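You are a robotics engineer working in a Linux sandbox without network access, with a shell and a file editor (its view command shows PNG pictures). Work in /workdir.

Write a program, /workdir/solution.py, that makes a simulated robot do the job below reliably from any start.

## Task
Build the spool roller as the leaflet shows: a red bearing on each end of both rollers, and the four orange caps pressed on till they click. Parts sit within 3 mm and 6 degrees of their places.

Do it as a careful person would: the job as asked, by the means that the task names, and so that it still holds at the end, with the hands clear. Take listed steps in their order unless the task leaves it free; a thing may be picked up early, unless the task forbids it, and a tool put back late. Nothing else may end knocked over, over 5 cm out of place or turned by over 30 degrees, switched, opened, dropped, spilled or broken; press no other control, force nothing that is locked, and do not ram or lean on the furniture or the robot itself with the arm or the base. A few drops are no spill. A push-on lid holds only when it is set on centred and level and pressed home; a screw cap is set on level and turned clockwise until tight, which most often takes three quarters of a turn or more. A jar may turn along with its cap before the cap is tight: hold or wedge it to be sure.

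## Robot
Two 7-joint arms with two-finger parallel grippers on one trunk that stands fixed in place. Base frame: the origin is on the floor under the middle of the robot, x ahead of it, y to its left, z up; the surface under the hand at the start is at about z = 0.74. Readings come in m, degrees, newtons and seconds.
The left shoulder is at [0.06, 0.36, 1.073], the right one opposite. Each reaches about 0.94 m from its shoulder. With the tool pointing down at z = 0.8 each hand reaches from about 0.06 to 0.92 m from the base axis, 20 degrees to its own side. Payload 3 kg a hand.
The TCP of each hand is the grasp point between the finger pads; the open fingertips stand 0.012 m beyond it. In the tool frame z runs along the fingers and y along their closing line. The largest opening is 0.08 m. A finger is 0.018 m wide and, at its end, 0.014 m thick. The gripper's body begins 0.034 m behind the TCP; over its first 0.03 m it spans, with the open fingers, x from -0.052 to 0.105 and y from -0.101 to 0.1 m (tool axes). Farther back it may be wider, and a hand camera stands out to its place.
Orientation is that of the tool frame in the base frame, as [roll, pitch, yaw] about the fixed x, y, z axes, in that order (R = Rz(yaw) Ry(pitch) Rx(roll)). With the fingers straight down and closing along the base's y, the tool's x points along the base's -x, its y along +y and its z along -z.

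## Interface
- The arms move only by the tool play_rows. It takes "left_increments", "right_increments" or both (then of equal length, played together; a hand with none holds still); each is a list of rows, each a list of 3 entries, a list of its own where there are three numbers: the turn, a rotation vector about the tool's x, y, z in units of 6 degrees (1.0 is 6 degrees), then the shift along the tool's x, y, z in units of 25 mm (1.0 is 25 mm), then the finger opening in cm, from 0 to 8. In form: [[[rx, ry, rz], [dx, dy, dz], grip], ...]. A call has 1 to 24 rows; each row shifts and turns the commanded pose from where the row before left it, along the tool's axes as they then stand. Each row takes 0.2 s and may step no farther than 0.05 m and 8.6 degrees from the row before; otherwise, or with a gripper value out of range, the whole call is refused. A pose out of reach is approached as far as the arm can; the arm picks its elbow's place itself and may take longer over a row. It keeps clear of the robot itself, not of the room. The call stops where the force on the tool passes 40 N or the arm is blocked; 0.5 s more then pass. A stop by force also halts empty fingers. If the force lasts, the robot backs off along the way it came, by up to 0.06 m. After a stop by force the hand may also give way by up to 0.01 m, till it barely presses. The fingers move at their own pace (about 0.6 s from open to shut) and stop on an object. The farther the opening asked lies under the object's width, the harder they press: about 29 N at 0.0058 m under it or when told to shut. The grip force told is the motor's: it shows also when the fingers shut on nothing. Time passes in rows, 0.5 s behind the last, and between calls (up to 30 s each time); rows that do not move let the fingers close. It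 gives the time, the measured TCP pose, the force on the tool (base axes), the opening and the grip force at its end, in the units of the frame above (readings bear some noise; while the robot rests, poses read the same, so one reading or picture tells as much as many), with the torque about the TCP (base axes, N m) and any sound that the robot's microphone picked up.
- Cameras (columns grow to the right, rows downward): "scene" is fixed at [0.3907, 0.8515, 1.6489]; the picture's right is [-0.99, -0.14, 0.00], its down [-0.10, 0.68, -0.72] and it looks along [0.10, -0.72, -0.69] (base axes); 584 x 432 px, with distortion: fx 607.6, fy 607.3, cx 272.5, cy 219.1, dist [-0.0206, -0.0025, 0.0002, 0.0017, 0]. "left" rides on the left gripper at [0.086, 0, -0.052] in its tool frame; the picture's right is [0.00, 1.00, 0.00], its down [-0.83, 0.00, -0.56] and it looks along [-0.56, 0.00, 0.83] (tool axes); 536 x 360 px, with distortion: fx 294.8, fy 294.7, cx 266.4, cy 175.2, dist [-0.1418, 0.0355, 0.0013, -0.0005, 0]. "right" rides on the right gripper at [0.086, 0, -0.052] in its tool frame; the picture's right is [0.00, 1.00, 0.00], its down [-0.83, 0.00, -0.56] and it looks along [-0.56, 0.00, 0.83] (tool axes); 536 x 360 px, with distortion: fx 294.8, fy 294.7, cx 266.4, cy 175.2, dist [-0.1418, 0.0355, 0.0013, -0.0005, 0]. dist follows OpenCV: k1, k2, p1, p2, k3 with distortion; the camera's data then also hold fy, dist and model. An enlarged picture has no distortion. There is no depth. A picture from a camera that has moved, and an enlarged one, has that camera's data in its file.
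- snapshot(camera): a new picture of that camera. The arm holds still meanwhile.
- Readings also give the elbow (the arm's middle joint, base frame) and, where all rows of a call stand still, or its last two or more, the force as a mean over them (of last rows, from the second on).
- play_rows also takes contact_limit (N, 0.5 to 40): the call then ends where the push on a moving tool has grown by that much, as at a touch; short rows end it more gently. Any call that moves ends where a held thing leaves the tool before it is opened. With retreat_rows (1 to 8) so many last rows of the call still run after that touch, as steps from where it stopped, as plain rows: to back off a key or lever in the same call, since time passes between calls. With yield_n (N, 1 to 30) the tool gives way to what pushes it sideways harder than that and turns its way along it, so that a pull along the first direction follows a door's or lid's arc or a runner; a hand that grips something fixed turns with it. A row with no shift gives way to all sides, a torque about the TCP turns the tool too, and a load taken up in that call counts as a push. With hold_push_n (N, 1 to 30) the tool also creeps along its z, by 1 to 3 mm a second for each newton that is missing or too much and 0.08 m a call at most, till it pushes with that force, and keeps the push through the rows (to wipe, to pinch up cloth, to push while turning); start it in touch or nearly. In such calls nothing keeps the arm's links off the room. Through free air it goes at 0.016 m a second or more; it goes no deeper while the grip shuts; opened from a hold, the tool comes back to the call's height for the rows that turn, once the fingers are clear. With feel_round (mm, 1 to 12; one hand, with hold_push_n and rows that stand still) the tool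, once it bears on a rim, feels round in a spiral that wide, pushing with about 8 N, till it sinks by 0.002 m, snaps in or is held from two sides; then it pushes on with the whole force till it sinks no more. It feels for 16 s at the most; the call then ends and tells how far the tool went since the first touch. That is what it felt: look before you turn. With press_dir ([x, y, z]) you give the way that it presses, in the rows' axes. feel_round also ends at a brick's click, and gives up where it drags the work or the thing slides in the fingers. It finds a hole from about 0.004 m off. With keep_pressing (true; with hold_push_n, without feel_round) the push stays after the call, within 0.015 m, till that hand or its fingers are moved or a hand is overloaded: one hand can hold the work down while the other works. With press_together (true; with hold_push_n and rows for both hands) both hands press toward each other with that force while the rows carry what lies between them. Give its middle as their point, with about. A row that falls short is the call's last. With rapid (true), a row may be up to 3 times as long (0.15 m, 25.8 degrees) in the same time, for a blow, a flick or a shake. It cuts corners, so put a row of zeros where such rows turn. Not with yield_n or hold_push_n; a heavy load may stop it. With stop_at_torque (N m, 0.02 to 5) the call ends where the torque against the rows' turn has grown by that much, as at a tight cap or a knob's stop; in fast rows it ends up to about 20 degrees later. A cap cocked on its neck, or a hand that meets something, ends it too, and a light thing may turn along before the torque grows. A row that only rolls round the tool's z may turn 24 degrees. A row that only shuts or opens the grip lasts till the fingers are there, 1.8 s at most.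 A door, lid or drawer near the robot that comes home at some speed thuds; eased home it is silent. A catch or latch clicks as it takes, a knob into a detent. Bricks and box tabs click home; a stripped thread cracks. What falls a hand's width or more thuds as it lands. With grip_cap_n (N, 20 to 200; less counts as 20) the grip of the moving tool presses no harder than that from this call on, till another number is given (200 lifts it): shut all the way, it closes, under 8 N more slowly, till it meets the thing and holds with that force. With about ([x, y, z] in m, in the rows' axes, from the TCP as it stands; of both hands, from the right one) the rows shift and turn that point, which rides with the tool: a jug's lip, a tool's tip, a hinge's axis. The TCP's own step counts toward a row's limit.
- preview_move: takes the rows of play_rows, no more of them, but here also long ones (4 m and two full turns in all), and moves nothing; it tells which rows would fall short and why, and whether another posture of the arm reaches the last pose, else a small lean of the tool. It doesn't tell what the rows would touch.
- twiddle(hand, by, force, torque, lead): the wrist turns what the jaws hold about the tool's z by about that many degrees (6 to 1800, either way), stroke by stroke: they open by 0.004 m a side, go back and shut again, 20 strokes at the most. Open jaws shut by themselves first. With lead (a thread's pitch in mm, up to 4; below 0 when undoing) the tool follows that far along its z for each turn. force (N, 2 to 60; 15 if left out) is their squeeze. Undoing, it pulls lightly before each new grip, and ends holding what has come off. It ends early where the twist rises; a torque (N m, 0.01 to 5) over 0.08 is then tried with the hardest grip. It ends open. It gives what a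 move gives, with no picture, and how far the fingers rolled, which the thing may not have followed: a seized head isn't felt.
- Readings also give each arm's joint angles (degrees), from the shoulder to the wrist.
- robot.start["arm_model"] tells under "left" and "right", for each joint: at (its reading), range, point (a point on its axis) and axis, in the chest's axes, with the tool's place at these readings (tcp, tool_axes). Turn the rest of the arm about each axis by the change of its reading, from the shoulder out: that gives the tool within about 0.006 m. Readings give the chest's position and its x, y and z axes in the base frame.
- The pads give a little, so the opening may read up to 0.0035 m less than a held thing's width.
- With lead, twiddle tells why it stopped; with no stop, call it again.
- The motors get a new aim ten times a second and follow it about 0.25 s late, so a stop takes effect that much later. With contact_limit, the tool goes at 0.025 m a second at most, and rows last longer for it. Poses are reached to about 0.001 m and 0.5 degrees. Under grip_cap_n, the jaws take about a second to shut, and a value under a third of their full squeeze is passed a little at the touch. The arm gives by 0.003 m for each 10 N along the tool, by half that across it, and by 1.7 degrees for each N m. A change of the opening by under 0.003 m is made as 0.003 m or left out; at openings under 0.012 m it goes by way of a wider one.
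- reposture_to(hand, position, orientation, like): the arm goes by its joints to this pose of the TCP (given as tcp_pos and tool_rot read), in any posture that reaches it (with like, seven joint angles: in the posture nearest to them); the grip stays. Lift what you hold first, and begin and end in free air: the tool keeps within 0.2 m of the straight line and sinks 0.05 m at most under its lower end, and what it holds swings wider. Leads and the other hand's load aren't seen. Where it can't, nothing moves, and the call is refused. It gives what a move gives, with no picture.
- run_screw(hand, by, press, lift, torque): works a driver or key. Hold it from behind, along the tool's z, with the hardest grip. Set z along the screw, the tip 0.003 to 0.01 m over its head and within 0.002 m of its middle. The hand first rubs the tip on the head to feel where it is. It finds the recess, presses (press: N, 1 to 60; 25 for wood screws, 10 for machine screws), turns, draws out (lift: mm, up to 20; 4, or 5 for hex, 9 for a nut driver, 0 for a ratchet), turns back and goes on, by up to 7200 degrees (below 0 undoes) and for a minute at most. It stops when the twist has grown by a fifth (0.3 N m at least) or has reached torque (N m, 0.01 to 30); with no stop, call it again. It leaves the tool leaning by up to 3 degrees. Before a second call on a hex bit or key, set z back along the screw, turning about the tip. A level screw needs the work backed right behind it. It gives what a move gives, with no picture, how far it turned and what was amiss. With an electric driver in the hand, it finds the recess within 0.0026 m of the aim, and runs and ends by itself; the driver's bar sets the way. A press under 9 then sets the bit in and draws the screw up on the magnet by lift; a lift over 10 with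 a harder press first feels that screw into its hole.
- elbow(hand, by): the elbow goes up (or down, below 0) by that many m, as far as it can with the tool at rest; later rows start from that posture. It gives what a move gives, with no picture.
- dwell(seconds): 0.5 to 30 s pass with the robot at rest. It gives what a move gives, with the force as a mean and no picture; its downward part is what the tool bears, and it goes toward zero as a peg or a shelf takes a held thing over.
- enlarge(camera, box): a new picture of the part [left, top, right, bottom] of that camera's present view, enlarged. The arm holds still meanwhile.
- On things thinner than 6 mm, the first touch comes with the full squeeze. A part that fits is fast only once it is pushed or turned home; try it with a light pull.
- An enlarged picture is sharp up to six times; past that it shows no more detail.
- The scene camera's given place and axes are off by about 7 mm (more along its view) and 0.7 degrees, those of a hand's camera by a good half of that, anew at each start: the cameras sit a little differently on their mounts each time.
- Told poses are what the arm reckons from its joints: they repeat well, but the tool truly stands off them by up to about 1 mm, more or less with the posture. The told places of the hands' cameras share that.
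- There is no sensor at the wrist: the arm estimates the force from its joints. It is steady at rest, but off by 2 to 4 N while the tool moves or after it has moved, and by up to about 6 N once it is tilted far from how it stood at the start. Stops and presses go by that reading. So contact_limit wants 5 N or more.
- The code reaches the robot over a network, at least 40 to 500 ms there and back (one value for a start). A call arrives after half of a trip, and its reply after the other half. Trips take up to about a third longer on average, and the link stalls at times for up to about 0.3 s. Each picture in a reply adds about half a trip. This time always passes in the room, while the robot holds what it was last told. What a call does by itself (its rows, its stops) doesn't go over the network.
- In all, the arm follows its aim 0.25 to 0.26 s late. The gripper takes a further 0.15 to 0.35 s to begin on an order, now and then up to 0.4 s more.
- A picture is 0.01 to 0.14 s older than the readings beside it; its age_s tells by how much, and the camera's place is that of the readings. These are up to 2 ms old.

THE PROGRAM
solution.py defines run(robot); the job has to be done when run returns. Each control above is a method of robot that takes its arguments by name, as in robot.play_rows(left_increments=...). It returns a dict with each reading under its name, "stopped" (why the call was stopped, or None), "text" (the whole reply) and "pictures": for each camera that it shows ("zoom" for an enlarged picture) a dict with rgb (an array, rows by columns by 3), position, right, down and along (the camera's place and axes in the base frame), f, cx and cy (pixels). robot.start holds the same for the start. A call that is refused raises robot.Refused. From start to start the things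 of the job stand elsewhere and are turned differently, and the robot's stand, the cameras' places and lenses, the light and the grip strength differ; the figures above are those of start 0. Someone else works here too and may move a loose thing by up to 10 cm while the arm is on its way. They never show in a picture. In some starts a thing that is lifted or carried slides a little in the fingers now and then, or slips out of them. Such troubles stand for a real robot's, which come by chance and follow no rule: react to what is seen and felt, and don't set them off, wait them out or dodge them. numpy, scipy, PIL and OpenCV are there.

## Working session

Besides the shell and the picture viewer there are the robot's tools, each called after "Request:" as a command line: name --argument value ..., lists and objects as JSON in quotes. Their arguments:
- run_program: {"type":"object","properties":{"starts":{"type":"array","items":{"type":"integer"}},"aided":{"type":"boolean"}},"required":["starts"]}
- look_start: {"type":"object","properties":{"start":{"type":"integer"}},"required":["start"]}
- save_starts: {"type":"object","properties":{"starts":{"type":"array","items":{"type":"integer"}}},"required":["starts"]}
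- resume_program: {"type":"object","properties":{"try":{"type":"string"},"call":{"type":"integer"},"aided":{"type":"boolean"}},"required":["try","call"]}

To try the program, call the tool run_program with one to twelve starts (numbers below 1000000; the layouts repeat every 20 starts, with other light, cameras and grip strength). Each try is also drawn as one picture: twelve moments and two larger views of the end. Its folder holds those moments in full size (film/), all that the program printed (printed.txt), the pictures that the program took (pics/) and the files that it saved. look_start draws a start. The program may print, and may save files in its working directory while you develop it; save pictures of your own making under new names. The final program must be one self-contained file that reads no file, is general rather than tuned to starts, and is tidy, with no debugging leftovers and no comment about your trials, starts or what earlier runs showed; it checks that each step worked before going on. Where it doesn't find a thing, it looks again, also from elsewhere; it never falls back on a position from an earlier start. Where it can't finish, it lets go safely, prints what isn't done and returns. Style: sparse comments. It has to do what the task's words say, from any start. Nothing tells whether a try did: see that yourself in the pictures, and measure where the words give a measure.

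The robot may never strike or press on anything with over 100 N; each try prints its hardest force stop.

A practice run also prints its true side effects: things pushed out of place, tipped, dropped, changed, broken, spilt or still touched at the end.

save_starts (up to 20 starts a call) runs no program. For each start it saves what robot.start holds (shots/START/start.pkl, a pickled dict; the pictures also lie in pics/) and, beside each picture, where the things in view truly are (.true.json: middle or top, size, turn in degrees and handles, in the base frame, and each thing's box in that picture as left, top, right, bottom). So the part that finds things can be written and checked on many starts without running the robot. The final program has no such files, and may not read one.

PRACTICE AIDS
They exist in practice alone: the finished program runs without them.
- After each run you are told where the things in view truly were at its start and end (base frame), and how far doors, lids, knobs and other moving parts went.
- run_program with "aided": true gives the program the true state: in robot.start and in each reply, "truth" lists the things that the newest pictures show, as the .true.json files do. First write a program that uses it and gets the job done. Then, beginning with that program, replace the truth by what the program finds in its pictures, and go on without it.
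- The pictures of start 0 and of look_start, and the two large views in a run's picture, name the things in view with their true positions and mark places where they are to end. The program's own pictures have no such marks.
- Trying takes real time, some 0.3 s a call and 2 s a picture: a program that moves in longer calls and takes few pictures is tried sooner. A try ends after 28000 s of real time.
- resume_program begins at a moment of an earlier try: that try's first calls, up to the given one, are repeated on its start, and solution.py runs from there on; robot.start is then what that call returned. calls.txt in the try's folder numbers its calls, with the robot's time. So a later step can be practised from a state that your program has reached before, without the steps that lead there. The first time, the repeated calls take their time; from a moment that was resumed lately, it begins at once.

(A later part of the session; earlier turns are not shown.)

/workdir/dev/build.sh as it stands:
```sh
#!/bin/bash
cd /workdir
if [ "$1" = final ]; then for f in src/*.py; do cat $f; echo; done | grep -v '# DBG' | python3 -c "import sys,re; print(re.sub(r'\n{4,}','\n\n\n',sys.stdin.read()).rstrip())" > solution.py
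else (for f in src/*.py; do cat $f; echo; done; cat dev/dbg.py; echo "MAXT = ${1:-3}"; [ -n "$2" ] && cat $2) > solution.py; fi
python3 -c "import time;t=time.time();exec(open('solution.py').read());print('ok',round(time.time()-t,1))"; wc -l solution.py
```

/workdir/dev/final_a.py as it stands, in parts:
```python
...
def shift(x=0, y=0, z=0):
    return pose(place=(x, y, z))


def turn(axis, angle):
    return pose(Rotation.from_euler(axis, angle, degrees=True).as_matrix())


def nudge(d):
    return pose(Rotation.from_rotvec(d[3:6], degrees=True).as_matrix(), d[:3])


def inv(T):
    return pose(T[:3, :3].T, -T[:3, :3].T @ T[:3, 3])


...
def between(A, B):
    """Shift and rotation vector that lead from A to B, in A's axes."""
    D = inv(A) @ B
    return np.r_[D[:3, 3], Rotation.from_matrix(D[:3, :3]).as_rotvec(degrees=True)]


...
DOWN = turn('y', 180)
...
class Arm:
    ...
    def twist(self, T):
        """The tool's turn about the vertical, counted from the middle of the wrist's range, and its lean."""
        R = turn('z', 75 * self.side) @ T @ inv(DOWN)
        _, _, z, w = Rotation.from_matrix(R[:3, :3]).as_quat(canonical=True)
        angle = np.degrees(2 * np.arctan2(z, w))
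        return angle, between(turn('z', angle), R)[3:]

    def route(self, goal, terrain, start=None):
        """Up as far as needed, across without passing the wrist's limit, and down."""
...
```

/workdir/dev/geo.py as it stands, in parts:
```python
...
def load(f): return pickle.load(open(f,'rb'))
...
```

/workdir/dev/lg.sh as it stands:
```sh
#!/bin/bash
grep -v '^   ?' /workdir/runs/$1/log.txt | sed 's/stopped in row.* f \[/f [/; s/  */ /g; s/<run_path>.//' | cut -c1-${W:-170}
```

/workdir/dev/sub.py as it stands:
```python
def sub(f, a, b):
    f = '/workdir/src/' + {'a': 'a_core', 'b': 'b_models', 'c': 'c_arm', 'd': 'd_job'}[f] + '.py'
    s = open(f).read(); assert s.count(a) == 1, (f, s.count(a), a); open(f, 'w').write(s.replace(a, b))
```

```bash
cd /workdir && for d in runs/02[0356]_*; do k=$(grep -m1 ' cal ' $d/log.txt | sed 's/.*\] \[//; s/\]//' | awk '{printf "%d %d", $1/10+.5, $2/10+($2>0?.5:-.5)}'); grep 'pass at' $d/log.txt | sed 's/[][,]//g' | awk -v k="$k" '{print k, "|", $3, $4, "j4", $8, "j1", $5, "j5", $9}'; done | sort -n | awk '{key=$1" "$2" "$4" "$5; n[key]++; if($7>m[key])m[key]=$7} END{for(k in n) print k, "n="n[k], "maxj4="m[k]}' | sort -n; grep -l "near the robot" runs/0[12]*/log.txt; grep -h "preview" runs/02[56]*/log.txt | cut -c1-200 | sort | uniq -c | sort -rn | head -8; python3 -c "
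import pickle; s=pickle.load(open('shots/0/start.pkl','rb')); print([j['range'] for j in s['arm_model']['left']['joints']] if 'joints' in s['arm_model']['left'] else s['arm_model']['left'])"
```

```text
43 -13 -70 190 n=4 maxj4=161.9
43 -3 -70 190 n=8 maxj4=170.8
43 -8 -70 190 n=11 maxj4=164.3
43 2 -70 190 n=10 maxj4=170.1
48 -13 -70 190 n=9 maxj4=154.9
48 -3 -70 190 n=16 maxj4=162.1
48 -8 -70 190 n=11 maxj4=159.6
48 2 -70 190 n=6 maxj4=162.1
48 7 -70 190 n=8 maxj4=159.9
53 -8 -70 190 n=17 maxj4=153.6
53 7 -70 190 n=12 maxj4=152.5
58 -3 -70 190 n=4 maxj4=142.7
58 -8 -70 190 n=21 maxj4=144.7
runs/026_start511/log.txt
runs/026_start513/log.txt
      1    preview right hand would fall short: row 6, 7, 8, 9 (row 6: the arm would meet the robot's body; short by 0.01 m and 3.0 degrees; another posture of the arm reaches the last pose)
      1    preview right hand would fall short: row 5, 6, 7, 8, 9 (row 5: the arm would meet the robot's body; short by 0.018 m and 5.0 degrees; another posture of the arm reaches the last pose)
      1    preview right hand would fall short: row 10 (row 10: joint 4 at its end (1 is at the shoulder); short by 0.041 m and 0.0 degrees; another posture of the arm reaches the last pose)
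      1    preview left hand would fall short: row 7, 8, 9, 10, 11, 12, 13 (row 7: joint 5, 6 at its end (1 is at the shoulder); short by 0.012 m and 17.0 degrees; another posture of the arm reaches the last 
      1    preview left hand would fall short: row 6, 7, 8, 9, 10 (row 6: joint 6, 7 at its end (1 is at the shoulder); short by 0.025 m and 17.0 degrees; another posture of the arm reaches the last pose)
      1    preview left hand would fall short: row 6, 7, 8, 9, 10 (row 6: joint 6, 7 at its end (1 is at the shoulder); short by 0.015 m and 14.0 degrees; another posture of the arm reaches the last pose)
      1    preview left hand would fall short: row 5, 6, 7, 8, 9, 10 (row 5: joint 6, 7 at its end (1 is at the shoulder); short by 0.005 m and 3.0 degrees; another posture of the arm reaches the last pose)
{'at': [20.5, -6.14, 5.19, 121.53, 0.63, 64.61, 25.41], 'range': [[-164.0, 164.0], [-99.0, 99.0], [-164.0, 164.0], [6.0, 174.0], [-164.0, 164.0], [-33.0, 179.0], [-209.0, 119.0]], 'point': [[0.06, 0.36, 0.0], [0.06, 0.36, 0.0], [0.0283, 0.3718, 0.3142], [0.1022, 0.3362, 0.323], [0.4471, 0.1714, 0.2327], [0.4471, 0.1714, 0.2327], [0.5266, 0.1337, 0.1257]], 'axis': [[0.0, 0.0, -1.0], [0.3503, 0.9366, 0.0], [0.1002, -0.0375, -0.9943], [0.4331, 0.9013, 0.0097], [-0.8159, 0.3875, 0.4291], [0.4289, 0.9034, -0.0003], [0.0005, 0.0001, 1.0]], 'slides': [False, False, False, False, False, False, False], 'tcp': [0.5265, 0.1337, 0.0257], 'tool_axes': [[-1.0, -0.0002, 0.0005], [-0.0002, 1.0, -0.0001], [-0.0005, -0.0001, -1.0]]}
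```

```bash
cd /workdir && awk '$2>250 && $2<266' runs/026_start511/calls.txt | tr '\n' ';'; echo; awk '$2>360 && $2<375' runs/026_start513/calls.txt | tr '\n' ';'; ls runs/026_start511 | grep -v pkl; ls runs/026_start511/film; ls runs/026_start511/pics | wc -l; cp solution.py dev/sol_dbg.py; cat > solution.py <<'E'
def run(robot):
    s = robot.start
    print(s['text'][:1500])
    robot.snapshot(camera='scene')
E
```

```text
175 250.3 s play_rows;176 250.4 s enlarge;177 251.9 s play_rows;178 253.6 s play_rows;179 255.6 s play_rows;180 257.0 s play_rows;181 257.2 s preview_move;182 260.7 s play_rows;183 261.8 s preview_move;184 264.4 s play_rows;185 265.5 s play_rows;
236 360.8 s play_rows;237 361.0 s enlarge;238 362.5 s play_rows;239 364.4 s play_rows;240 366.1 s play_rows;241 367.6 s play_rows;242 367.8 s preview_move;243 370.0 s play_rows;244 371.2 s preview_move;calls.txt
film
film.png
log.txt
pics
printed.txt
solution.py
00_0s.png
01_29s.png
02_55s.png
03_84s.png
04_108s.png
05_136s.png
06_172s.png
07_218s.png
08_283s.png
09_373s.png
10_464s.png
11_563s.png
252
```

Request:
resume_program --try "026_start511" --call 182

```text
start 511: the program ran to its end; ended at 261 s after 1 calls; force stops 0; side effects: roller cap0 is still touched; picture: runs/027_start511/film.png
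truly, at the start (base frame, m): white roller middle [0.56, 0.275, 0.771], turned -177.0 degrees; white roller middle [0.56, -0.135, 0.771], turned -177.0 degrees; red ball bearing middle [0.485, 0.22, 0.765], turned -179.0 degrees; red ball bearing middle [0.485, 0.3, 0.765], turned -179.0 degrees; red ball bearing middle [0.485, -0.08, 0.765], turned -179.0 degrees; red ball bearing middle [0.485, -0.16, 0.765], turned -179.0 degrees; orange bearing cap middle [0.386, 0.205, 0.758], turned -5.0 degrees; orange bearing cap middle [0.394, 0.364, 0.758], turned 1.0 degrees; orange bearing cap middle [0.334, -0.084, 0.746], turned 169.0 degrees; orange bearing cap middle [0.39, -0.193, 0.758], turned 20.0 degrees; black roller frame middle [0.48, 0.07, 0.769], turned -90.0 degrees; spool roller kit board middle [0.48, 0.07, 0.753], turned -90.0 degrees; leaflet middle [0.761, 0.162, 0.873], turned -101.0 degrees; blue cloth middle [0.664, 0.515, 0.763], its own corners [[0.587, 0.538, 0.741], [0.594, 0.426, 0.747], [0.741, 0.549, 0.741], [0.648, 0.576, 0.758]], 21% lying open
truly, at the end (base frame, m): white roller middle [0.438, 0.071, 0.78], turned 0.0 degrees; white roller middle [0.521, 0.071, 0.78], turned 0.0 degrees; red ball bearing middle [0.438, 0.119, 0.78], turned -1.0 degrees; red ball bearing middle [0.522, 0.12, 0.78], turned -1.0 degrees; red ball bearing middle [0.438, 0.021, 0.78], turned 179.0 degrees; red ball bearing middle [0.521, 0.021, 0.78], turned 177.0 degrees; orange bearing cap middle [0.403, 0.233, 0.836], turned 122.0 degrees; orange bearing cap middle [0.394, 0.364, 0.758], turned 1.0 degrees; orange bearing cap middle [0.334, -0.084, 0.746], turned 169.0 degrees; orange bearing cap middle [0.521, 0.12, 0.787], turned -90.0 degrees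; black roller frame middle [0.479, 0.07, 0.769], turned -90.0 degrees; spool roller kit board middle [0.48, 0.07, 0.753], turned -90.0 degrees; leaflet middle [0.761, 0.162, 0.873], turned -101.0 degrees; blue cloth middle [0.664, 0.515, 0.763], its own corners [[0.587, 0.538, 0.741], [0.594, 0.426, 0.747], [0.741, 0.549, 0.741], [0.648, 0.576, 0.758]], 21% lying open
time: 260.7
left_tcp_pos: [0.396, 0.2456, 0.8371]
left_tool_rot: [179.9, 27.2, 122.8]
left_ft_force: [1.2, -2.1, -0.1]
left_moment: [0.28, 0.13, 0.07]
left_grip_width: 0.0476
left_grip_force: 30.0
left_joint angles: [114.6, -19.8, -116.2, 172.4, -23.0, -15.9, -39.4]
left_elbow: [0.186, 0.4581, 1.3579]
right_tcp_pos: [0.3992, -0.5583, 1.0204]
right_tool_rot: [-180.0, 0.1, -135.3]
right_ft_force: [0.8, 0.0, 0.0]
right_moment: [0.0, 0.01, -0.13]
right_grip_width: 0.0616
right_grip_force: 0.1
right_joint angles: [-147.9, 45.1, 120.9, 148.0, -41.6, 66.1, -42.5]
right_elbow: [-0.067, -0.523, 1.3259]
left joints allow a turn about the tool's z of: [0.0, -240.0]
chest position: [0.0001, 0.0011, 1.073]
chest axes: [[1.0, 0.0001, -0.0001], [-0.0001, 1.0, -0.0008], [0.0001, 0.0008, 1.0]]
stops so far: 1
stopped in row 12 (left hand): the arm was blocked (arm near the robot's body); the commanded pose is now the measured one
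```

Request:
resume_program --try "026_start513" --call 243

```text
start 513: the program ran to its end; ended at 370 s after 1 calls; force stops 0; side effects: roller cap1 is still touched; picture: runs/028_start513/film.png
truly, at the start (base frame, m): white roller middle [0.61, 0.275, 0.771], turned -179.0 degrees; white roller middle [0.61, -0.135, 0.771], turned -179.0 degrees; red ball bearing middle [0.535, 0.22, 0.765], turned 179.0 degrees; red ball bearing middle [0.535, 0.3, 0.765], turned 179.0 degrees; red ball bearing middle [0.535, -0.08, 0.765], turned 179.0 degrees; red ball bearing middle [0.535, -0.16, 0.765], turned 179.0 degrees; orange bearing cap middle [0.489, 0.198, 0.758], turned 143.0 degrees; orange bearing cap middle [0.397, 0.373, 0.755], turned -179.0 degrees; orange bearing cap middle [0.476, -0.09, 0.758], turned 109.0 degrees; orange bearing cap middle [0.446, -0.188, 0.758], turned -161.0 degrees; black roller frame middle [0.53, 0.07, 0.769], turned -90.0 degrees; spool roller kit board middle [0.53, 0.07, 0.753], turned -90.0 degrees; leaflet middle [0.832, 0.055, 0.873], turned -89.0 degrees; blue cloth middle [0.714, 0.515, 0.763], its own corners [[0.637, 0.539, 0.741], [0.644, 0.426, 0.747], [0.791, 0.549, 0.741], [0.698, 0.577, 0.758]], 21% lying open
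truly, at the end (base frame, m): white roller middle [0.488, 0.069, 0.78], turned 0.0 degrees; white roller middle [0.572, 0.071, 0.78], turned 0.0 degrees; red ball bearing middle [0.488, 0.119, 0.78], turned -23.0 degrees; red ball bearing middle [0.572, 0.119, 0.78], turned -1.0 degrees; red ball bearing middle [0.488, 0.021, 0.78], turned 158.0 degrees; orange bearing cap middle [0.572, 0.02, 0.787], turned 90.0 degrees; orange bearing cap middle [0.403, 0.357, 0.826], turned -150.0 degrees; orange bearing cap middle [0.476, -0.09, 0.758], turned 110.0 degrees; black roller frame middle [0.53, 0.07, 0.769], turned -90.0 degrees; spool roller kit board middle [0.53, 0.07, 0.753], turned -90.0 degrees; blue cloth middle [0.714, 0.515, 0.763], its own corners [[0.637, 0.539, 0.741], [0.644, 0.426, 0.747], [0.791, 0.549, 0.741], [0.698, 0.577, 0.758]], 21% lying open
time: 370.0
left_tcp_pos: [0.4098, 0.3537, 0.8358]
left_tool_rot: [-169.7, -12.1, -11.5]
left_ft_force: [-0.4, -2.2, -0.6]
left_moment: [0.4, -0.02, -0.07]
left_grip_width: 0.0477
left_grip_force: 35.0
left_joint angles: [-70.4, 3.5, 59.8, 162.3, -84.3, 8.1, -118.3]
left_elbow: [0.1479, 0.3931, 1.3859]
right_tcp_pos: [0.4002, -0.5604, 1.0191]
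right_tool_rot: [-180.0, -0.2, -134.8]
right_ft_force: [2.5, 1.7, -0.3]
right_moment: [-0.43, 0.24, 0.15]
right_grip_width: 0.0617
right_grip_force: 0.0
right_joint angles: [-19.6, -23.3, -10.8, 150.6, -5.6, 52.5, -71.3]
right_elbow: [0.0069, -0.358, 1.3951]
left joints allow a turn about the tool's z of: [90.0, -230.0]
chest position: [0.0002, 0.0001, 1.073]
chest axes: [[1.0, 0.0, -0.0002], [0.0, 1.0, 0.0], [0.0002, 0.0, 1.0]]
stops so far: 1
stopped in row 7 (left hand): the arm was blocked (arm near the robot's body); the commanded pose is now the measured one
```

```bash
cd /workdir/dev && grep -n "twist(" ../src/*.py | grep -v "\[0\]"; python3 - <<'E'
from sub import sub
sub('c', '''        R = turn('z', 75 * self.side) @ T @ inv(DOWN)
        _, _, z, w = Rotation.from_matrix(R[:3, :3]).as_quat(canonical=True)
        angle = np.degrees(2 * np.arctan2(z, w))
        return angle, between(turn('z', angle), R)[3:]
''', '''        R = T @ inv(DOWN) @ turn('z', 75 * self.side)
        _, _, z, w = Rotation.from_matrix(R[:3, :3]).as_quat(canonical=True)
        angle = np.degrees(2 * np.arctan2(z, w))
        return angle, between(np.eye(4), R @ turn('z', -angle))[3:]
''')
sub('c', '''        path = [shift(*v[:3]) @ turn('z', v[3] - 75 * self.side) @ nudge(np.r_[0, 0, 0, v[4:]]) @ DOWN
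                for v in np.linspace(a, b, count + 1)]
''', '''        path = [nudge(np.r_[v[:3], v[4:]]) @ turn('z', v[3] - 75 * self.side) @ DOWN for v in np.linspace(a, b, count + 1)]
''')
sub('d', '''        for x, y in ((-70, 190), (-40, 190), (-70, 0), (0, 190), (-10, 0), (-70, 100), (40, 0)):
''', '''        near = np.clip(440 - giver.kit[0, 3], -70, 10)
        for x, y in ((near, 190), (near + 30, 190), (near, 0), (near - 40, 190), (near + 50, 0), (near, 100)):
''')
E
cat > t_tw.py <<'E'
from off import *
a = Arm.__new__(Arm); rng = np.random.default_rng(0)
for side in (1, -1):
    a.side = side; a.kit = np.eye(4)
    for _ in range(3):
        S, G = (shift(*rng.normal(0, 100, 3)) @ turn('z', rng.uniform(-180, 180)) @ turn('x', rng.uniform(0, 45)) @ turn('z', rng.uniform(-180, 180)) @ DOWN for _ in range(2))
        a.aim = S; p = a.route(G, None); print(abs(between(p[-1], G)).max().round(6), len(p), max(np.linalg.norm(between(u, v)[3:]) for u, v in zip([S] + p, p)).round(1), round(a.twist(G)[0]))
E
python3 t_tw.py; cd ..; dev/build.sh 8
```

```text
../src/c_arm.py:101:    def twist(self, T):
../src/c_arm.py:111:        a, b = (np.r_[T[:3, 3], np.hstack(self.twist(T))] for T in (start, goal))
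0.0 6 3.2 53
0.0 9 2.9 -7
0.0 20 7.8 86
0.0 10 6.9 110
0.0 23 7.3 -130
0.0 12 7.4 -63
ok 1.2
1472 solution.py
```

Request:
run_program --starts '[611,613,601,603,615,619,600,606,608,614,616,618]' --aided false

```text
start 611: the program ran to its end; ended at 558 s after 391 calls; force stops 0; side effects: none; picture: runs/029_start611/film.png
truly, at the start (base frame, m): white roller middle [0.56, 0.275, 0.771], turned -177.0 degrees; white roller middle [0.56, -0.135, 0.771], turned -177.0 degrees; red ball bearing middle [0.485, 0.22, 0.765], turned -179.0 degrees; red ball bearing middle [0.485, 0.3, 0.765], turned -179.0 degrees; red ball bearing middle [0.485, -0.08, 0.765], turned -179.0 degrees; red ball bearing middle [0.485, -0.16, 0.765], turned -179.0 degrees; orange bearing cap middle [0.386, 0.205, 0.758], turned -5.0 degrees; orange bearing cap middle [0.394, 0.364, 0.758], turned 1.0 degrees; orange bearing cap middle [0.334, -0.084, 0.746], turned 169.0 degrees; orange bearing cap middle [0.39, -0.193, 0.758], turned 20.0 degrees; black roller frame middle [0.48, 0.07, 0.769], turned -90.0 degrees; spool roller kit board middle [0.48, 0.07, 0.753], turned -90.0 degrees; blue cloth middle [0.664, 0.515, 0.763], its own corners [[0.587, 0.539, 0.741], [0.594, 0.426, 0.747], [0.741, 0.549, 0.741], [0.648, 0.577, 0.758]], 21% lying open
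truly, at the end (base frame, m): white roller middle [0.438, 0.07, 0.78], turned -180.0 degrees; white roller middle [0.522, 0.071, 0.78], turned 0.0 degrees; red ball bearing middle [0.521, 0.119, 0.78], turned -2.0 degrees; red ball bearing middle [0.438, 0.119, 0.78], turned -72.0 degrees; red ball bearing middle [0.522, 0.021, 0.78], turned 175.0 degrees; red ball bearing middle [0.438, 0.02, 0.78], turned -4.0 degrees; orange bearing cap middle [0.522, 0.021, 0.787], turned 90.0 degrees; orange bearing cap middle [0.438, 0.02, 0.787], turned 90.0 degrees; orange bearing cap middle [0.438, 0.119, 0.787], turned -90.0 degrees; orange bearing cap middle [0.522, 0.119, 0.787], turned -90.0 degrees; black roller frame middle [0.48, 0.07, 0.769], turned -90.0 degrees; spool roller kit board middle [0.48, 0.07, 0.753], turned -90.0 degrees; blue cloth middle [0.664, 0.515, 0.763], its own corners [[0.587, 0.539, 0.741], [0.594, 0.426, 0.747], [0.741, 0.549, 0.741], [0.648, 0.577, 0.758]], 21% lying open; leaflet middle [0.761, 0.162, 0.873], turned -101.0 degrees
Starting a step over: a cap slipped out of the right hand.
Starting a step over: the cap has turned in the fingers.
The spool roller is built.

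start 613: the program ran to its end; ended at 484 s after 333 calls; force stops 0; side effects: none; picture: runs/029_start613/film.png
truly, at the start (base frame, m): white roller middle [0.61, 0.275, 0.771], turned -179.0 degrees; white roller middle [0.61, -0.135, 0.771], turned -179.0 degrees; red ball bearing middle [0.535, 0.22, 0.765], turned 179.0 degrees; red ball bearing middle [0.535, 0.3, 0.765], turned 179.0 degrees; red ball bearing middle [0.535, -0.08, 0.765], turned 179.0 degrees; red ball bearing middle [0.535, -0.16, 0.765], turned 179.0 degrees; orange bearing cap middle [0.489, 0.198, 0.758], turned 143.0 degrees; orange bearing cap middle [0.397, 0.373, 0.755], turned -179.0 degrees; orange bearing cap middle [0.476, -0.09, 0.758], turned 109.0 degrees; orange bearing cap middle [0.446, -0.188, 0.758], turned -161.0 degrees; blue cloth middle [0.714, 0.515, 0.763], its own corners [[0.637, 0.539, 0.741], [0.644, 0.426, 0.747], [0.791, 0.549, 0.741], [0.698, 0.577, 0.758]], 21% lying open; black roller frame middle [0.53, 0.07, 0.769], turned -90.0 degrees; spool roller kit board middle [0.53, 0.07, 0.753], turned -90.0 degrees; leaflet middle [0.832, 0.055, 0.873], turned -89.0 degrees
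truly, at the end (base frame, m): white roller middle [0.488, 0.069, 0.78], turned -180.0 degrees; white roller middle [0.572, 0.071, 0.78], turned 0.0 degrees; red ball bearing middle [0.488, 0.119, 0.78], turned 6.0 degrees; red ball bearing middle [0.572, 0.119, 0.78], turned -2.0 degrees; red ball bearing middle [0.488, 0.02, 0.78], turned 5.0 degrees; red ball bearing middle [0.572, 0.021, 0.78], turned 178.0 degrees; orange bearing cap middle [0.572, 0.021, 0.787], turned 90.0 degrees; orange bearing cap middle [0.488, 0.02, 0.787], turned 90.0 degrees; orange bearing cap middle [0.488, 0.119, 0.787], turned -90.0 degrees; orange bearing cap middle [0.572, 0.12, 0.787], turned -90.0 degrees; blue cloth middle [0.714, 0.515, 0.763], its own corners [[0.637, 0.539, 0.741], [0.644, 0.426, 0.747], [0.791, 0.549, 0.741], [0.698, 0.577, 0.758]], 21% lying open; black roller frame middle [0.53, 0.07, 0.769], turned -90.0 degrees; spool roller kit board middle [0.53, 0.07, 0.753], turned -90.0 degrees; leaflet middle [0.832, 0.055, 0.873], turned -89.0 degrees
The spool roller is built.

start 601: the program ran to its end; ended at 755 s after 458 calls; force stops 0; side effects: none; picture: runs/029_start601/film.png
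truly, at the start (base frame, m): white roller middle [0.51, 0.075, 0.771], turned -178.0 degrees; white roller middle [0.51, -0.335, 0.771], turned -178.0 degrees; red ball bearing middle [0.435, 0.02, 0.765], turned 180.0 degrees; red ball bearing middle [0.435, 0.1, 0.765], turned 180.0 degrees; red ball bearing middle [0.435, -0.28, 0.765], turned 180.0 degrees; red ball bearing middle [0.435, -0.36, 0.765], turned 180.0 degrees; orange bearing cap middle [0.296, -0.131, 0.753], turned 179.0 degrees; orange bearing cap middle [0.417, 0.176, 0.758], turned 96.0 degrees; orange bearing cap middle [0.334, -0.289, 0.758], turned -88.0 degrees; orange bearing cap middle [0.31, -0.349, 0.758], turned 170.0 degrees; leaflet middle [0.716, -0.126, 0.873], turned -95.0 degrees; blue cloth middle [0.614, 0.315, 0.763], its own corners [[0.537, 0.339, 0.741], [0.544, 0.226, 0.747], [0.691, 0.349, 0.741], [0.598, 0.377, 0.758]], 21% lying open; black roller frame middle [0.43, -0.13, 0.769], turned -90.0 degrees; spool roller kit board middle [0.43, -0.13, 0.753], turned -90.0 degrees
truly, at the end (base frame, m): white roller middle [0.388, -0.129, 0.78], turned 180.0 degrees; white roller middle [0.471, -0.129, 0.78], turned 0.0 degrees; red ball bearing middle [0.387, -0.179, 0.78], turned -177.0 degrees; red ball bearing middle [0.471, -0.179, 0.78], turned 136.0 degrees; orange bearing cap middle [0.388, -0.179, 0.787], turned -90.0 degrees; orange bearing cap middle [0.472, -0.179, 0.787], turned 90.0 degrees; orange bearing cap middle [0.472, -0.08, 0.787], turned -90.0 degrees; orange bearing cap middle [0.388, -0.08, 0.787], turned -90.0 degrees; leaflet middle [0.716, -0.126, 0.873], turned -95.0 degrees; blue cloth middle [0.614, 0.315, 0.763], its own corners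 [[0.537, 0.339, 0.741], [0.544, 0.226, 0.747], [0.691, 0.349, 0.741], [0.598, 0.377, 0.758]], 21% lying open; black roller frame middle [0.43, -0.13, 0.769], turned -90.0 degrees; spool roller kit board middle [0.43, -0.13, 0.753], turned -90.0 degrees
Starting a step over: the cap leaves no room for the other hand.
Starting a step over: a cap is no longer where it was.
Starting a step over: the left arm cannot reach its goal.
The spool roller is built.

start 603: the program ran to its end; ended at 752 s after 387 calls; force stops 1, the hardest at 42 N; side effects: none; picture: runs/029_start603/film.png
truly, at the start (base frame, m): white roller middle [0.51, 0.125, 0.771], turned -177.0 degrees; white roller middle [0.51, -0.285, 0.771], turned -177.0 degrees; red ball bearing middle [0.435, 0.07, 0.765], turned -179.0 degrees; red ball bearing middle [0.435, 0.15, 0.765], turned -179.0 degrees; red ball bearing middle [0.435, -0.23, 0.765], turned -179.0 degrees; red ball bearing middle [0.435, -0.31, 0.765], turned -179.0 degrees; orange bearing cap middle [0.309, 0.083, 0.758], turned 171.0 degrees; orange bearing cap middle [0.435, 0.181, 0.758], turned 82.0 degrees; orange bearing cap middle [0.28, -0.239, 0.752], turned 142.0 degrees; orange bearing cap middle [0.324, -0.314, 0.758], turned 121.0 degrees; leaflet middle [0.722, 0.007, 0.873], turned -82.0 degrees; black roller frame middle [0.43, -0.08, 0.769], turned -90.0 degrees; spool roller kit board middle [0.43, -0.08, 0.753], turned -90.0 degrees; blue cloth middle [0.614, 0.365, 0.763], its own corners [[0.537, 0.389, 0.741], [0.544, 0.276, 0.747], [0.691, 0.399, 0.741], [0.598, 0.427, 0.758]], 21% lying open
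truly, at the end (base frame, m): white roller middle [0.388, -0.081, 0.78], turned 0.0 degrees; white roller middle [0.472, -0.08, 0.78], turned 0.0 degrees; red ball bearing middle [0.472, -0.031, 0.78], turned -3.0 degrees; red ball bearing middle [0.388, -0.031, 0.78], turned -1.0 degrees; red ball bearing middle [0.472, -0.13, 0.78], turned 164.0 degrees; red ball bearing middle [0.388, -0.13, 0.78], turned -179.0 degrees; orange bearing cap middle [0.472, -0.13, 0.787], turned 90.0 degrees; orange bearing cap middle [0.388, -0.13, 0.787], turned 90.0 degrees; orange bearing cap middle [0.388, -0.031, 0.787], turned -89.0 degrees; orange bearing cap middle [0.472, -0.031, 0.787], turned -90.0 degrees; leaflet middle [0.722, 0.007, 0.873], turned -82.0 degrees; black roller frame middle [0.43, -0.08, 0.769], turned -90.0 degrees; spool roller kit board middle [0.43, -0.08, 0.753], turned -90.0 degrees; blue cloth middle [0.614, 0.365, 0.763], its own corners [[0.537, 0.389, 0.741], [0.544, 0.276, 0.747], [0.691, 0.399, 0.741], [0.598, 0.427, 0.758]], 21% lying open
Starting a step over: a cap slipped out of the left hand.
The spool roller is built.

start 615: the program ran to its end; ended at 466 s after 317 calls; force stops 0; side effects: none; picture: runs/029_start615/film.png
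truly, at the start (base frame, m): white roller middle [0.51, 0.175, 0.771], turned -177.0 degrees; white roller middle [0.51, -0.235, 0.771], turned -177.0 degrees; red ball bearing middle [0.435, 0.12, 0.765], turned -180.0 degrees; red ball bearing middle [0.435, 0.2, 0.765], turned -180.0 degrees; red ball bearing middle [0.435, -0.18, 0.765], turned -180.0 degrees; red ball bearing middle [0.435, -0.26, 0.765], turned -180.0 degrees; orange bearing cap middle [0.379, 0.102, 0.758], turned 84.0 degrees; orange bearing cap middle [0.351, 0.234, 0.758], turned -60.0 degrees; orange bearing cap middle [0.316, -0.182, 0.758], turned 180.0 degrees; orange bearing cap middle [0.367, -0.242, 0.758], turned 95.0 degrees; leaflet middle [0.7, 0.041, 0.873], turned -82.0 degrees; blue cloth middle [0.614, 0.415, 0.763], its own corners [[0.537, 0.439, 0.741], [0.544, 0.326, 0.747], [0.691, 0.449, 0.741], [0.598, 0.477, 0.758]], 21% lying open; black roller frame middle [0.43, -0.03, 0.769], turned -90.0 degrees; spool roller kit board middle [0.43, -0.03, 0.753], turned -90.0 degrees
truly, at the end (base frame, m): white roller middle [0.388, -0.031, 0.78], turned -180.0 degrees; white roller middle [0.472, -0.029, 0.78], turned 0.0 degrees; red ball bearing middle [0.388, 0.019, 0.78], turned 173.0 degrees; red ball bearing middle [0.472, 0.019, 0.78], turned 2.0 degrees; red ball bearing middle [0.472, -0.079, 0.78], turned 178.0 degrees; red ball bearing middle [0.388, -0.079, 0.78], turned 175.0 degrees; orange bearing cap middle [0.388, -0.079, 0.787], turned 90.0 degrees; orange bearing cap middle [0.472, -0.079, 0.787], turned 90.0 degrees; orange bearing cap middle [0.388, 0.019, 0.787], turned -90.0 degrees; orange bearing cap middle [0.472, 0.019, 0.787], turned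 -90.0 degrees; leaflet middle [0.7, 0.041, 0.873], turned -82.0 degrees; blue cloth middle [0.614, 0.415, 0.763], its own corners [[0.537, 0.439, 0.741], [0.544, 0.326, 0.747], [0.691, 0.449, 0.741], [0.598, 0.477, 0.758]], 21% lying open; black roller frame middle [0.43, -0.03, 0.769], turned -90.0 degrees; spool roller kit board middle [0.43, -0.03, 0.753], turned -90.0 degrees
Starting a step over: a cap is no longer where it was.
The spool roller is built.

start 619: the program ran to its end; ended at 459 s after 325 calls; force stops 0; side effects: none; picture: runs/029_start619/film.png
truly, at the start (base frame, m): white roller middle [0.51, 0.225, 0.771], turned -179.0 degrees; white roller middle [0.51, -0.185, 0.771], turned -179.0 degrees; red ball bearing middle [0.435, 0.17, 0.765], turned 179.0 degrees; red ball bearing middle [0.435, 0.25, 0.765], turned 179.0 degrees; red ball bearing middle [0.435, -0.13, 0.765], turned 179.0 degrees; red ball bearing middle [0.435, -0.21, 0.765], turned 179.0 degrees; orange bearing cap middle [0.299, 0.111, 0.756], turned 155.0 degrees; orange bearing cap middle [0.402, 0.29, 0.758], turned -82.0 degrees; orange bearing cap middle [0.36, -0.13, 0.764], turned -90.0 degrees; orange bearing cap middle [0.34, -0.257, 0.758], turned -147.0 degrees; leaflet middle [0.709, -0.071, 0.873], turned -86.0 degrees; blue cloth middle [0.614, 0.465, 0.763], its own corners [[0.537, 0.489, 0.741], [0.544, 0.376, 0.747], [0.691, 0.499, 0.741], [0.598, 0.527, 0.758]], 21% lying open; black roller frame middle [0.43, 0.02, 0.769], turned -90.0 degrees; spool roller kit board middle [0.43, 0.02, 0.753], turned -90.0 degrees
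truly, at the end (base frame, m): white roller middle [0.388, 0.021, 0.78], turned 0.0 degrees; white roller middle [0.472, 0.02, 0.78], turned 0.0 degrees; red ball bearing middle [0.388, 0.069, 0.78], turned -21.0 degrees; red ball bearing middle [0.472, -0.03, 0.78], turned 155.0 degrees; red ball bearing middle [0.388, -0.029, 0.78], turned 121.0 degrees; orange bearing cap middle [0.388, 0.069, 0.787], turned 90.0 degrees; orange bearing cap middle [0.388, -0.03, 0.787], turned 90.0 degrees; orange bearing cap middle [0.472, -0.03, 0.787], turned -90.0 degrees; orange bearing cap middle [0.472, 0.069, 0.787], turned -90.0 degrees; leaflet middle [0.709, -0.071, 0.873], turned -86.0 degrees; blue cloth middle [0.614, 0.465, 0.763], its own corners [[0.537, 0.489, 0.741], [0.544, 0.376, 0.747], [0.691, 0.499, 0.741], [0.598, 0.527, 0.758]], 21% lying open; black roller frame middle [0.43, 0.02, 0.769], turned -90.0 degrees; spool roller kit board middle [0.43, 0.02, 0.753], turned -90.0 degrees
Starting a step over: a cap is no longer where it was.
The spool roller is built.

start 600: the program ran to its end; ended at 560 s after 347 calls; force stops 0; side effects: none; picture: runs/029_start600/film.png
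truly, at the start (base frame, m): white roller middle [0.66, 0.125, 0.771], turned -178.0 degrees; white roller middle [0.66, -0.285, 0.771], turned -178.0 degrees; red ball bearing middle [0.585, 0.07, 0.765], turned -180.0 degrees; red ball bearing middle [0.585, 0.15, 0.765], turned -180.0 degrees; red ball bearing middle [0.585, -0.23, 0.765], turned -180.0 degrees; red ball bearing middle [0.585, -0.31, 0.765], turned -180.0 degrees; orange bearing cap middle [0.452, 0.064, 0.757], turned -158.0 degrees; orange bearing cap middle [0.489, 0.222, 0.758], turned 58.0 degrees; orange bearing cap middle [0.537, -0.241, 0.758], turned 161.0 degrees; orange bearing cap middle [0.486, -0.316, 0.758], turned -37.0 degrees; blue cloth middle [0.764, 0.365, 0.763], its own corners [[0.687, 0.389, 0.741], [0.694, 0.276, 0.747], [0.841, 0.399, 0.741], [0.748, 0.427, 0.758]], 21% lying open; black roller frame middle [0.58, -0.08, 0.769], turned -90.0 degrees; spool roller kit board middle [0.58, -0.08, 0.753], turned -90.0 degrees; leaflet middle [0.876, -0.1, 0.873], turned -106.0 degrees
truly, at the end (base frame, m): white roller middle [0.622, -0.08, 0.78], turned 0.0 degrees; white roller middle [0.538, -0.078, 0.78], turned -180.0 degrees; red ball bearing middle [0.622, -0.03, 0.78], turned -1.0 degrees; red ball bearing middle [0.538, -0.03, 0.78], turned -30.0 degrees; red ball bearing middle [0.538, -0.128, 0.78], turned -1.0 degrees; red ball bearing middle [0.622, -0.128, 0.78], turned 164.0 degrees; orange bearing cap middle [0.538, -0.129, 0.787], turned 90.0 degrees; orange bearing cap middle [0.622, -0.128, 0.787], turned 90.0 degrees; orange bearing cap middle [0.622, -0.03, 0.787], turned -90.0 degrees; orange bearing cap middle [0.538, -0.03, 0.787], turned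 -90.0 degrees; blue cloth middle [0.764, 0.365, 0.763], its own corners [[0.687, 0.389, 0.741], [0.694, 0.276, 0.747], [0.841, 0.399, 0.741], [0.748, 0.427, 0.758]], 21% lying open; black roller frame middle [0.58, -0.079, 0.769], turned -90.0 degrees; spool roller kit board middle [0.58, -0.08, 0.753], turned -90.0 degrees; leaflet middle [0.876, -0.1, 0.873], turned -106.0 degrees
Starting a step over: a cap slipped out of the left hand.
The spool roller is built.

start 606: the program ran to its end; ended at 475 s after 333 calls; force stops 0; side effects: none; picture: runs/029_start606/film.png
truly, at the start (base frame, m): white roller middle [0.66, 0.175, 0.771], turned -179.0 degrees; white roller middle [0.66, -0.235, 0.771], turned -179.0 degrees; red ball bearing middle [0.585, 0.12, 0.765], turned 179.0 degrees; red ball bearing middle [0.585, 0.2, 0.765], turned 179.0 degrees; red ball bearing middle [0.585, -0.18, 0.765], turned 179.0 degrees; red ball bearing middle [0.585, -0.26, 0.765], turned 179.0 degrees; orange bearing cap middle [0.462, 0.074, 0.758], turned 129.0 degrees; orange bearing cap middle [0.444, 0.264, 0.755], turned -180.0 degrees; orange bearing cap middle [0.5, -0.195, 0.758], turned 176.0 degrees; orange bearing cap middle [0.623, -0.276, 0.758], turned 177.0 degrees; black roller frame middle [0.58, -0.03, 0.769], turned -90.0 degrees; spool roller kit board middle [0.58, -0.03, 0.753], turned -90.0 degrees; blue cloth middle [0.764, 0.415, 0.763], its own corners [[0.687, 0.439, 0.741], [0.694, 0.326, 0.747], [0.841, 0.449, 0.741], [0.748, 0.477, 0.758]], 21% lying open
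truly, at the end (base frame, m): white roller middle [0.538, -0.029, 0.78], turned 0.0 degrees; white roller middle [0.622, -0.029, 0.78], turned 0.0 degrees; red ball bearing middle [0.622, 0.019, 0.78], turned -18.0 degrees; red ball bearing middle [0.538, 0.019, 0.78], turned 0.0 degrees; red ball bearing middle [0.622, -0.079, 0.78], turned 154.0 degrees; red ball bearing middle [0.538, -0.079, 0.78], turned 164.0 degrees; orange bearing cap middle [0.622, -0.08, 0.787], turned 90.0 degrees; orange bearing cap middle [0.538, -0.079, 0.787], turned 90.0 degrees; orange bearing cap middle [0.538, 0.019, 0.787], turned -90.0 degrees; orange bearing cap middle [0.622, 0.019, 0.787], turned -90.0 degrees; black roller frame middle [0.58, -0.03, 0.769], turned -90.0 degrees; spool roller kit board middle [0.58, -0.03, 0.753], turned -90.0 degrees; blue cloth middle [0.764, 0.415, 0.763], its own corners [[0.687, 0.439, 0.741], [0.694, 0.326, 0.747], [0.841, 0.449, 0.741], [0.748, 0.477, 0.758]], 21% lying open
The spool roller is built.

start 608: the program ran to its end; ended at 420 s after 296 calls; force stops 0; side effects: none; picture: runs/029_start608/film.png
truly, at the start (base frame, m): white roller middle [0.56, 0.225, 0.771], turned -178.0 degrees; white roller middle [0.56, -0.185, 0.771], turned -178.0 degrees; red ball bearing middle [0.485, 0.17, 0.765], turned -179.0 degrees; red ball bearing middle [0.485, 0.25, 0.765], turned -179.0 degrees; red ball bearing middle [0.485, -0.13, 0.765], turned -179.0 degrees; red ball bearing middle [0.485, -0.21, 0.765], turned -179.0 degrees; orange bearing cap middle [0.524, 0.138, 0.758], turned 107.0 degrees; orange bearing cap middle [0.437, 0.307, 0.758], turned 136.0 degrees; orange bearing cap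 middle [0.41, -0.13, 0.764], turned -90.0 degrees; orange bearing cap middle [0.34, -0.222, 0.754], turned 180.0 degrees; black roller frame middle [0.48, 0.02, 0.769], turned -90.0 degrees; leaflet middle [0.766, 0.144, 0.873], turned -96.0 degrees; spool roller kit board middle [0.48, 0.02, 0.753], turned -90.0 degrees; blue cloth middle [0.664, 0.465, 0.763], its own corners [[0.587, 0.489, 0.741], [0.594, 0.376, 0.747], [0.741, 0.499, 0.741], [0.648, 0.527, 0.758]], 21% lying open
truly, at the end (base frame, m): white roller middle [0.438, 0.021, 0.78], turned -180.0 degrees; white roller middle [0.522, 0.021, 0.78], turned 0.0 degrees; red ball bearing middle [0.522, 0.07, 0.78], turned -1.0 degrees; red ball bearing middle [0.438, 0.069, 0.78], turned -1.0 degrees; red ball bearing middle [0.522, -0.029, 0.78], turned 180.0 degrees; red ball bearing middle [0.438, -0.029, 0.78], turned 3.0 degrees; orange bearing cap middle [0.522, 0.07, 0.787], turned -90.0 degrees; orange bearing cap middle [0.438, -0.029, 0.787], turned 90.0 degrees; orange bearing cap middle [0.522, -0.029, 0.787], turned -90.0 degrees; orange bearing cap middle [0.438, 0.07, 0.787], turned -90.0 degrees; black roller frame middle [0.48, 0.02, 0.769], turned -90.0 degrees; leaflet middle [0.766, 0.144, 0.873], turned -96.0 degrees; spool roller kit board middle [0.48, 0.02, 0.753], turned -90.0 degrees; blue cloth middle [0.664, 0.465, 0.763], its own corners [[0.587, 0.489, 0.741], [0.594, 0.376, 0.747], [0.741, 0.499, 0.741], [0.648, 0.527, 0.758]], 21% lying open
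The spool roller is built.

start 614: the program ran to its end; ended at 519 s after 359 calls; force stops 0; side effects: none; picture: runs/029_start614/film.png
truly, at the start (base frame, m): white roller middle [0.56, 0.125, 0.771], turned -180.0 degrees; white roller middle [0.56, -0.285, 0.771], turned -179.0 degrees; red ball bearing middle [0.485, 0.07, 0.765], turned 179.0 degrees; red ball bearing middle [0.485, 0.15, 0.765], turned 179.0 degrees; red ball bearing middle [0.485, -0.23, 0.765], turned 179.0 degrees; red ball bearing middle [0.485, -0.31, 0.765], turned 179.0 degrees; orange bearing cap middle [0.347, -0.03, 0.756], turned -180.0 degrees; orange bearing cap middle [0.344, 0.148, 0.755], turned 169.0 degrees; orange bearing cap middle [0.38, -0.238, 0.758], turned -151.0 degrees; orange bearing cap middle [0.48, -0.355, 0.758], turned 151.0 degrees; leaflet middle [0.768, -0.042, 0.873], turned -84.0 degrees; blue cloth middle [0.664, 0.365, 0.763], its own corners [[0.587, 0.389, 0.741], [0.594, 0.276, 0.747], [0.741, 0.399, 0.741], [0.648, 0.427, 0.758]], 21% lying open; black roller frame middle [0.48, -0.08, 0.769], turned -90.0 degrees; spool roller kit board middle [0.48, -0.08, 0.753], turned -90.0 degrees
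truly, at the end (base frame, m): white roller middle [0.438, -0.079, 0.78], turned 0.0 degrees; white roller middle [0.522, -0.08, 0.78], turned 0.0 degrees; red ball bearing middle [0.522, -0.031, 0.78], turned -2.0 degrees; red ball bearing middle [0.438, -0.031, 0.78], turned -18.0 degrees; red ball bearing middle [0.522, -0.129, 0.78], turned 180.0 degrees; red ball bearing middle [0.438, -0.129, 0.78], turned 166.0 degrees; orange bearing cap middle [0.438, -0.13, 0.787], turned 90.0 degrees; orange bearing cap middle [0.522, -0.13, 0.787], turned 90.0 degrees; orange bearing cap middle [0.522, -0.031, 0.787], turned -90.0 degrees; orange bearing cap middle [0.438, -0.031, 0.787], turned -89.0 degrees; leaflet middle [0.768, -0.042, 0.873], turned -84.0 degrees; blue cloth middle [0.664, 0.365, 0.763], its own corners [[0.587, 0.389, 0.741], [0.594, 0.276, 0.747], [0.741, 0.399, 0.741], [0.648, 0.427, 0.758]], 21% lying open; black roller frame middle [0.48, -0.08, 0.769], turned -90.0 degrees; spool roller kit board middle [0.48, -0.08, 0.753], turned -90.0 degrees
The spool roller is built.

start 616: the program ran to its end; ended at 468 s after 281 calls; force stops 0; side effects: none; picture: runs/029_start616/film.png
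truly, at the start (base frame, m): white roller middle [0.61, 0.125, 0.771], turned -179.0 degrees; white roller middle [0.61, -0.285, 0.771], turned -179.0 degrees; red ball bearing middle [0.535, 0.07, 0.765], turned 179.0 degrees; red ball bearing middle [0.535, 0.15, 0.765], turned 179.0 degrees; red ball bearing middle [0.535, -0.23, 0.765], turned 179.0 degrees; red ball bearing middle [0.535, -0.31, 0.765], turned 179.0 degrees; orange bearing cap middle [0.387, -0.03, 0.752], turned -168.0 degrees; orange bearing cap middle [0.431, 0.278, 0.746], turned 90.0 degrees; orange bearing cap middle [0.386, -0.232, 0.746], turned 16.0 degrees; orange bearing cap middle [0.417, -0.321, 0.758], turned 167.0 degrees; black roller frame middle [0.53, -0.08, 0.769], turned -90.0 degrees; spool roller kit board middle [0.53, -0.08, 0.753], turned -90.0 degrees; blue cloth middle [0.714, 0.365, 0.763], its own corners [[0.637, 0.389, 0.741], [0.644, 0.276, 0.747], [0.791, 0.399, 0.741], [0.698, 0.427, 0.758]], 21% lying open; leaflet middle [0.827, -0.192, 0.873], turned -105.0 degrees
truly, at the end (base frame, m): white roller middle [0.488, -0.079, 0.78], turned 0.0 degrees; white roller middle [0.572, -0.078, 0.78], turned -180.0 degrees; red ball bearing middle [0.572, -0.03, 0.78], turned -179.0 degrees; red ball bearing middle [0.488, -0.03, 0.78], turned -1.0 degrees; red ball bearing middle [0.572, -0.128, 0.78], turned -159.0 degrees; red ball bearing middle [0.488, -0.129, 0.78], turned 180.0 degrees; orange bearing cap middle [0.488, -0.129, 0.787], turned 90.0 degrees; orange bearing cap middle [0.572, -0.129, 0.787], turned -90.0 degrees; orange bearing cap middle [0.572, -0.03, 0.787], turned -90.0 degrees; orange bearing cap middle [0.488, -0.03, 0.787],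 turned -89.0 degrees; black roller frame middle [0.53, -0.08, 0.769], turned -90.0 degrees; spool roller kit board middle [0.53, -0.08, 0.753], turned -90.0 degrees; blue cloth middle [0.714, 0.365, 0.763], its own corners [[0.637, 0.389, 0.741], [0.644, 0.276, 0.747], [0.791, 0.399, 0.741], [0.698, 0.427, 0.758]], 21% lying open; leaflet middle [0.827, -0.192, 0.873], turned -105.0 degrees
The spool roller is built.

start 618: the program ran to its end; ended at 554 s after 327 calls; force stops 0; side effects: none; picture: runs/029_start618/film.png
truly, at the start (base frame, m): white roller middle [0.56, 0.125, 0.771], turned -180.0 degrees; white roller middle [0.56, -0.285, 0.771], turned -180.0 degrees; red ball bearing middle [0.485, 0.07, 0.765], turned 179.0 degrees; red ball bearing middle [0.485, 0.15, 0.765], turned 179.0 degrees; red ball bearing middle [0.485, -0.23, 0.765], turned 179.0 degrees; red ball bearing middle [0.485, -0.31, 0.765], turned 179.0 degrees; orange bearing cap middle [0.51, 0.025, 0.758], turned -88.0 degrees; orange bearing cap middle [0.332, 0.174, 0.752], turned -159.0 degrees; orange bearing cap middle [0.41, -0.23, 0.764], turned -90.0 degrees; orange bearing cap middle [0.441, -0.349, 0.758], turned 67.0 degrees; leaflet middle [0.736, -0.199, 0.873], turned -87.0 degrees; blue cloth middle [0.664, 0.365, 0.763], its own corners [[0.587, 0.388, 0.741], [0.594, 0.276, 0.747], [0.741, 0.399, 0.741], [0.648, 0.426, 0.758]], 21% lying open; black roller frame middle [0.48, -0.08, 0.769], turned -90.0 degrees; spool roller kit board middle [0.48, -0.08, 0.753], turned -90.0 degrees
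truly, at the end (base frame, m): white roller middle [0.438, -0.079, 0.78], turned 0.0 degrees; white roller middle [0.522, -0.079, 0.78], turned 0.0 degrees; red ball bearing middle [0.438, -0.031, 0.78], turned -2.0 degrees; red ball bearing middle [0.438, -0.129, 0.78], turned 168.0 degrees; red ball bearing middle [0.521, -0.129, 0.78], turned 175.0 degrees; orange bearing cap middle [0.438, -0.129, 0.787], turned 90.0 degrees; orange bearing cap middle [0.438, -0.031, 0.787], turned -90.0 degrees; orange bearing cap middle [0.522, -0.129, 0.787], turned -90.0 degrees; orange bearing cap middle [0.522, -0.031, 0.787], turned -90.0 degrees; leaflet middle [0.736, -0.199, 0.873], turned -87.0 degrees; blue cloth middle [0.664, 0.365, 0.763], its own corners [[0.587, 0.388, 0.741], [0.594, 0.276, 0.747], [0.741, 0.399, 0.741], [0.648, 0.426, 0.758]], 21% lying open; black roller frame middle [0.48, -0.08, 0.769], turned -90.0 degrees; spool roller kit board middle [0.48, -0.08, 0.753], turned -90.0 degrees
Starting a step over: a cap is no longer where it was.
The spool roller is built.
```

```bash
cd /workdir; for s in 611 601 603 600; do echo == $s; W=130 dev/lg.sh 029_start$s | grep -v 'sees\|bare\|truth\|at grasp\|frame' | grep -B5 -A1 TROUBLE | grep -v '^--' | cut -c1-130; done; grep -h -B1 'TROUBLE.*slipped' runs/02[569]*/log.txt | grep -o 'stop stopped in row [0-9]* ([a-z ]*): .\{50\}' | sort | uniq -c
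```

```text
== 611
plan right cap [-145.71 -154.19 -5.7 ] cost 10.0 9.3 lean 0 twist -85
right recheck [-0.22 0.32 -1.57 2.4 -0.16 0.09] 0.94 0.98
right grip cap w 47.5 for 48
right lay down [ -78.6 -190. 6.8] lean 0.1
right heard None stop f [ 0.4 -0.7 2.1] t 349.8
TROUBLE Trouble: a cap slipped out of the right hand
plan right cap [-113.95 -175.59 12.4 ] cost 12.6 11.94 lean 0 twist -79
plan right cap [ -78.38 -183.03 6.3 ] cost 3.2 1.0 lean 0 twist 149
right recheck [ 0.07 0.13 0.19 0.67 0.03 -0.17] 0.99 0.96
right grip cap w 47.5 for 48
pass at -39.93 190 [35.6, 12.0, -13.2, 146.9, 90.8, 43.4, -148.8]
right in hand [-1.91 -0.13 9.63 0.95 44.59 0.59] 1.0
TROUBLE Trouble: the cap has turned in the fingers
right lay down [ -85. -196.18 11.45] lean 29.71
== 601
plan right cap [-120.17 -219.09 6.3 ] cost 1.5 1.0 lean 0 twist 70
right recheck [ 0.56 0.04 -0.4 0.21 0.53 0.04] 0.99 0.88
right grip cap w 47.7 for 48
pass at 10.0 190 [-113.6, -41.9, 104.7, 148.1, 85.4, 87.7, -162.9]
right in hand [ 15.26 -0.14 -16.08 0.32 24.77 0.07] 0.74
TROUBLE Trouble: the cap leaves no room for the other hand
plan right cap [ 2.61 -207.95 6.3 ] cost 1.0 1.0 lean 0 twist 18
right recheck [ 0.66 0.12 0.74 0.97 -0.17 0.07] 0.87 0.59
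TROUBLE Trouble: a cap is no longer where it was
plan right cap [ -95.57 -159.19 6.3 ] cost 3.7 1.0 lean 0 twist -164
right in hand [ 0.27 1.08 -0.79 0.01 0.16 0.22] 0.95
left grip cap w 47.3 for 48
left go error [-36.06 15.45 -15.58 0.04 -13.16 -0.3 ]
left go error [-36.26 15.35 -15.57 0.04 -13.16 -0.3 ]
left go error [-36.26 15.35 -15.57 0.04 -13.16 -0.3 ]
TROUBLE Trouble: the left arm cannot reach its goal
left lay down [-85. 130. 6.5] lean 0.25
== 603
=== filled cap 1 -1
plan left cap [ 4.84 261.17 6.3 ] cost 4.0 1.0 lean 0 twist 158
left recheck [-0.51 0.13 0.48 0.35 0.26 0.21] 0.99 0.97
left grip cap w 47.6 for 48
left heard None stop f [ 0.5 -2. 0. ] t 448.9
TROUBLE Trouble: a cap slipped out of the left hand
 preview right hand would fall short: row 10 (row 10: joint 4 at its end (1 is at the shoulder); short by 0.023 m and 14.0 degrees
== 600
plan left cap [-127.48 144.61 5.82] cost 10.8 9.99 lean 2 twist -82
left recheck [-0.1 0.15 0.17 1.88 0.13 2. ] 0.9 0.92
left grip cap w 24.5 for 24.8
left lay down [-80.47 194.53 14.63] lean 10.26
left heard None stop f [ 0.7 -1.3 0.5] t 441.6
TROUBLE Trouble: a cap slipped out of the left hand
plan left cap [-120.69 148.71 6.3 ] cost 4.1 1.0 lean 0 twist -160
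      1 stop stopped in row 10 (left hand): the held thing left the tool; the commanded pose i
      1 stop stopped in row 12 (right hand): the held thing left the tool; the commanded pose i
      1 stop stopped in row 24 (left hand): the held thing left the tool; the commanded pose i
      1 stop stopped in row 4 (right hand): the held thing left the tool; the commanded pose i
      1 stop stopped in row 5 (right hand): the held thing left the tool; the commanded pose i
      1 stop stopped in row 6 (left hand): the held thing left the tool; the commanded pose i
      1 stop stopped in row 6 (right hand): the held thing left the tool; the commanded pose i
```

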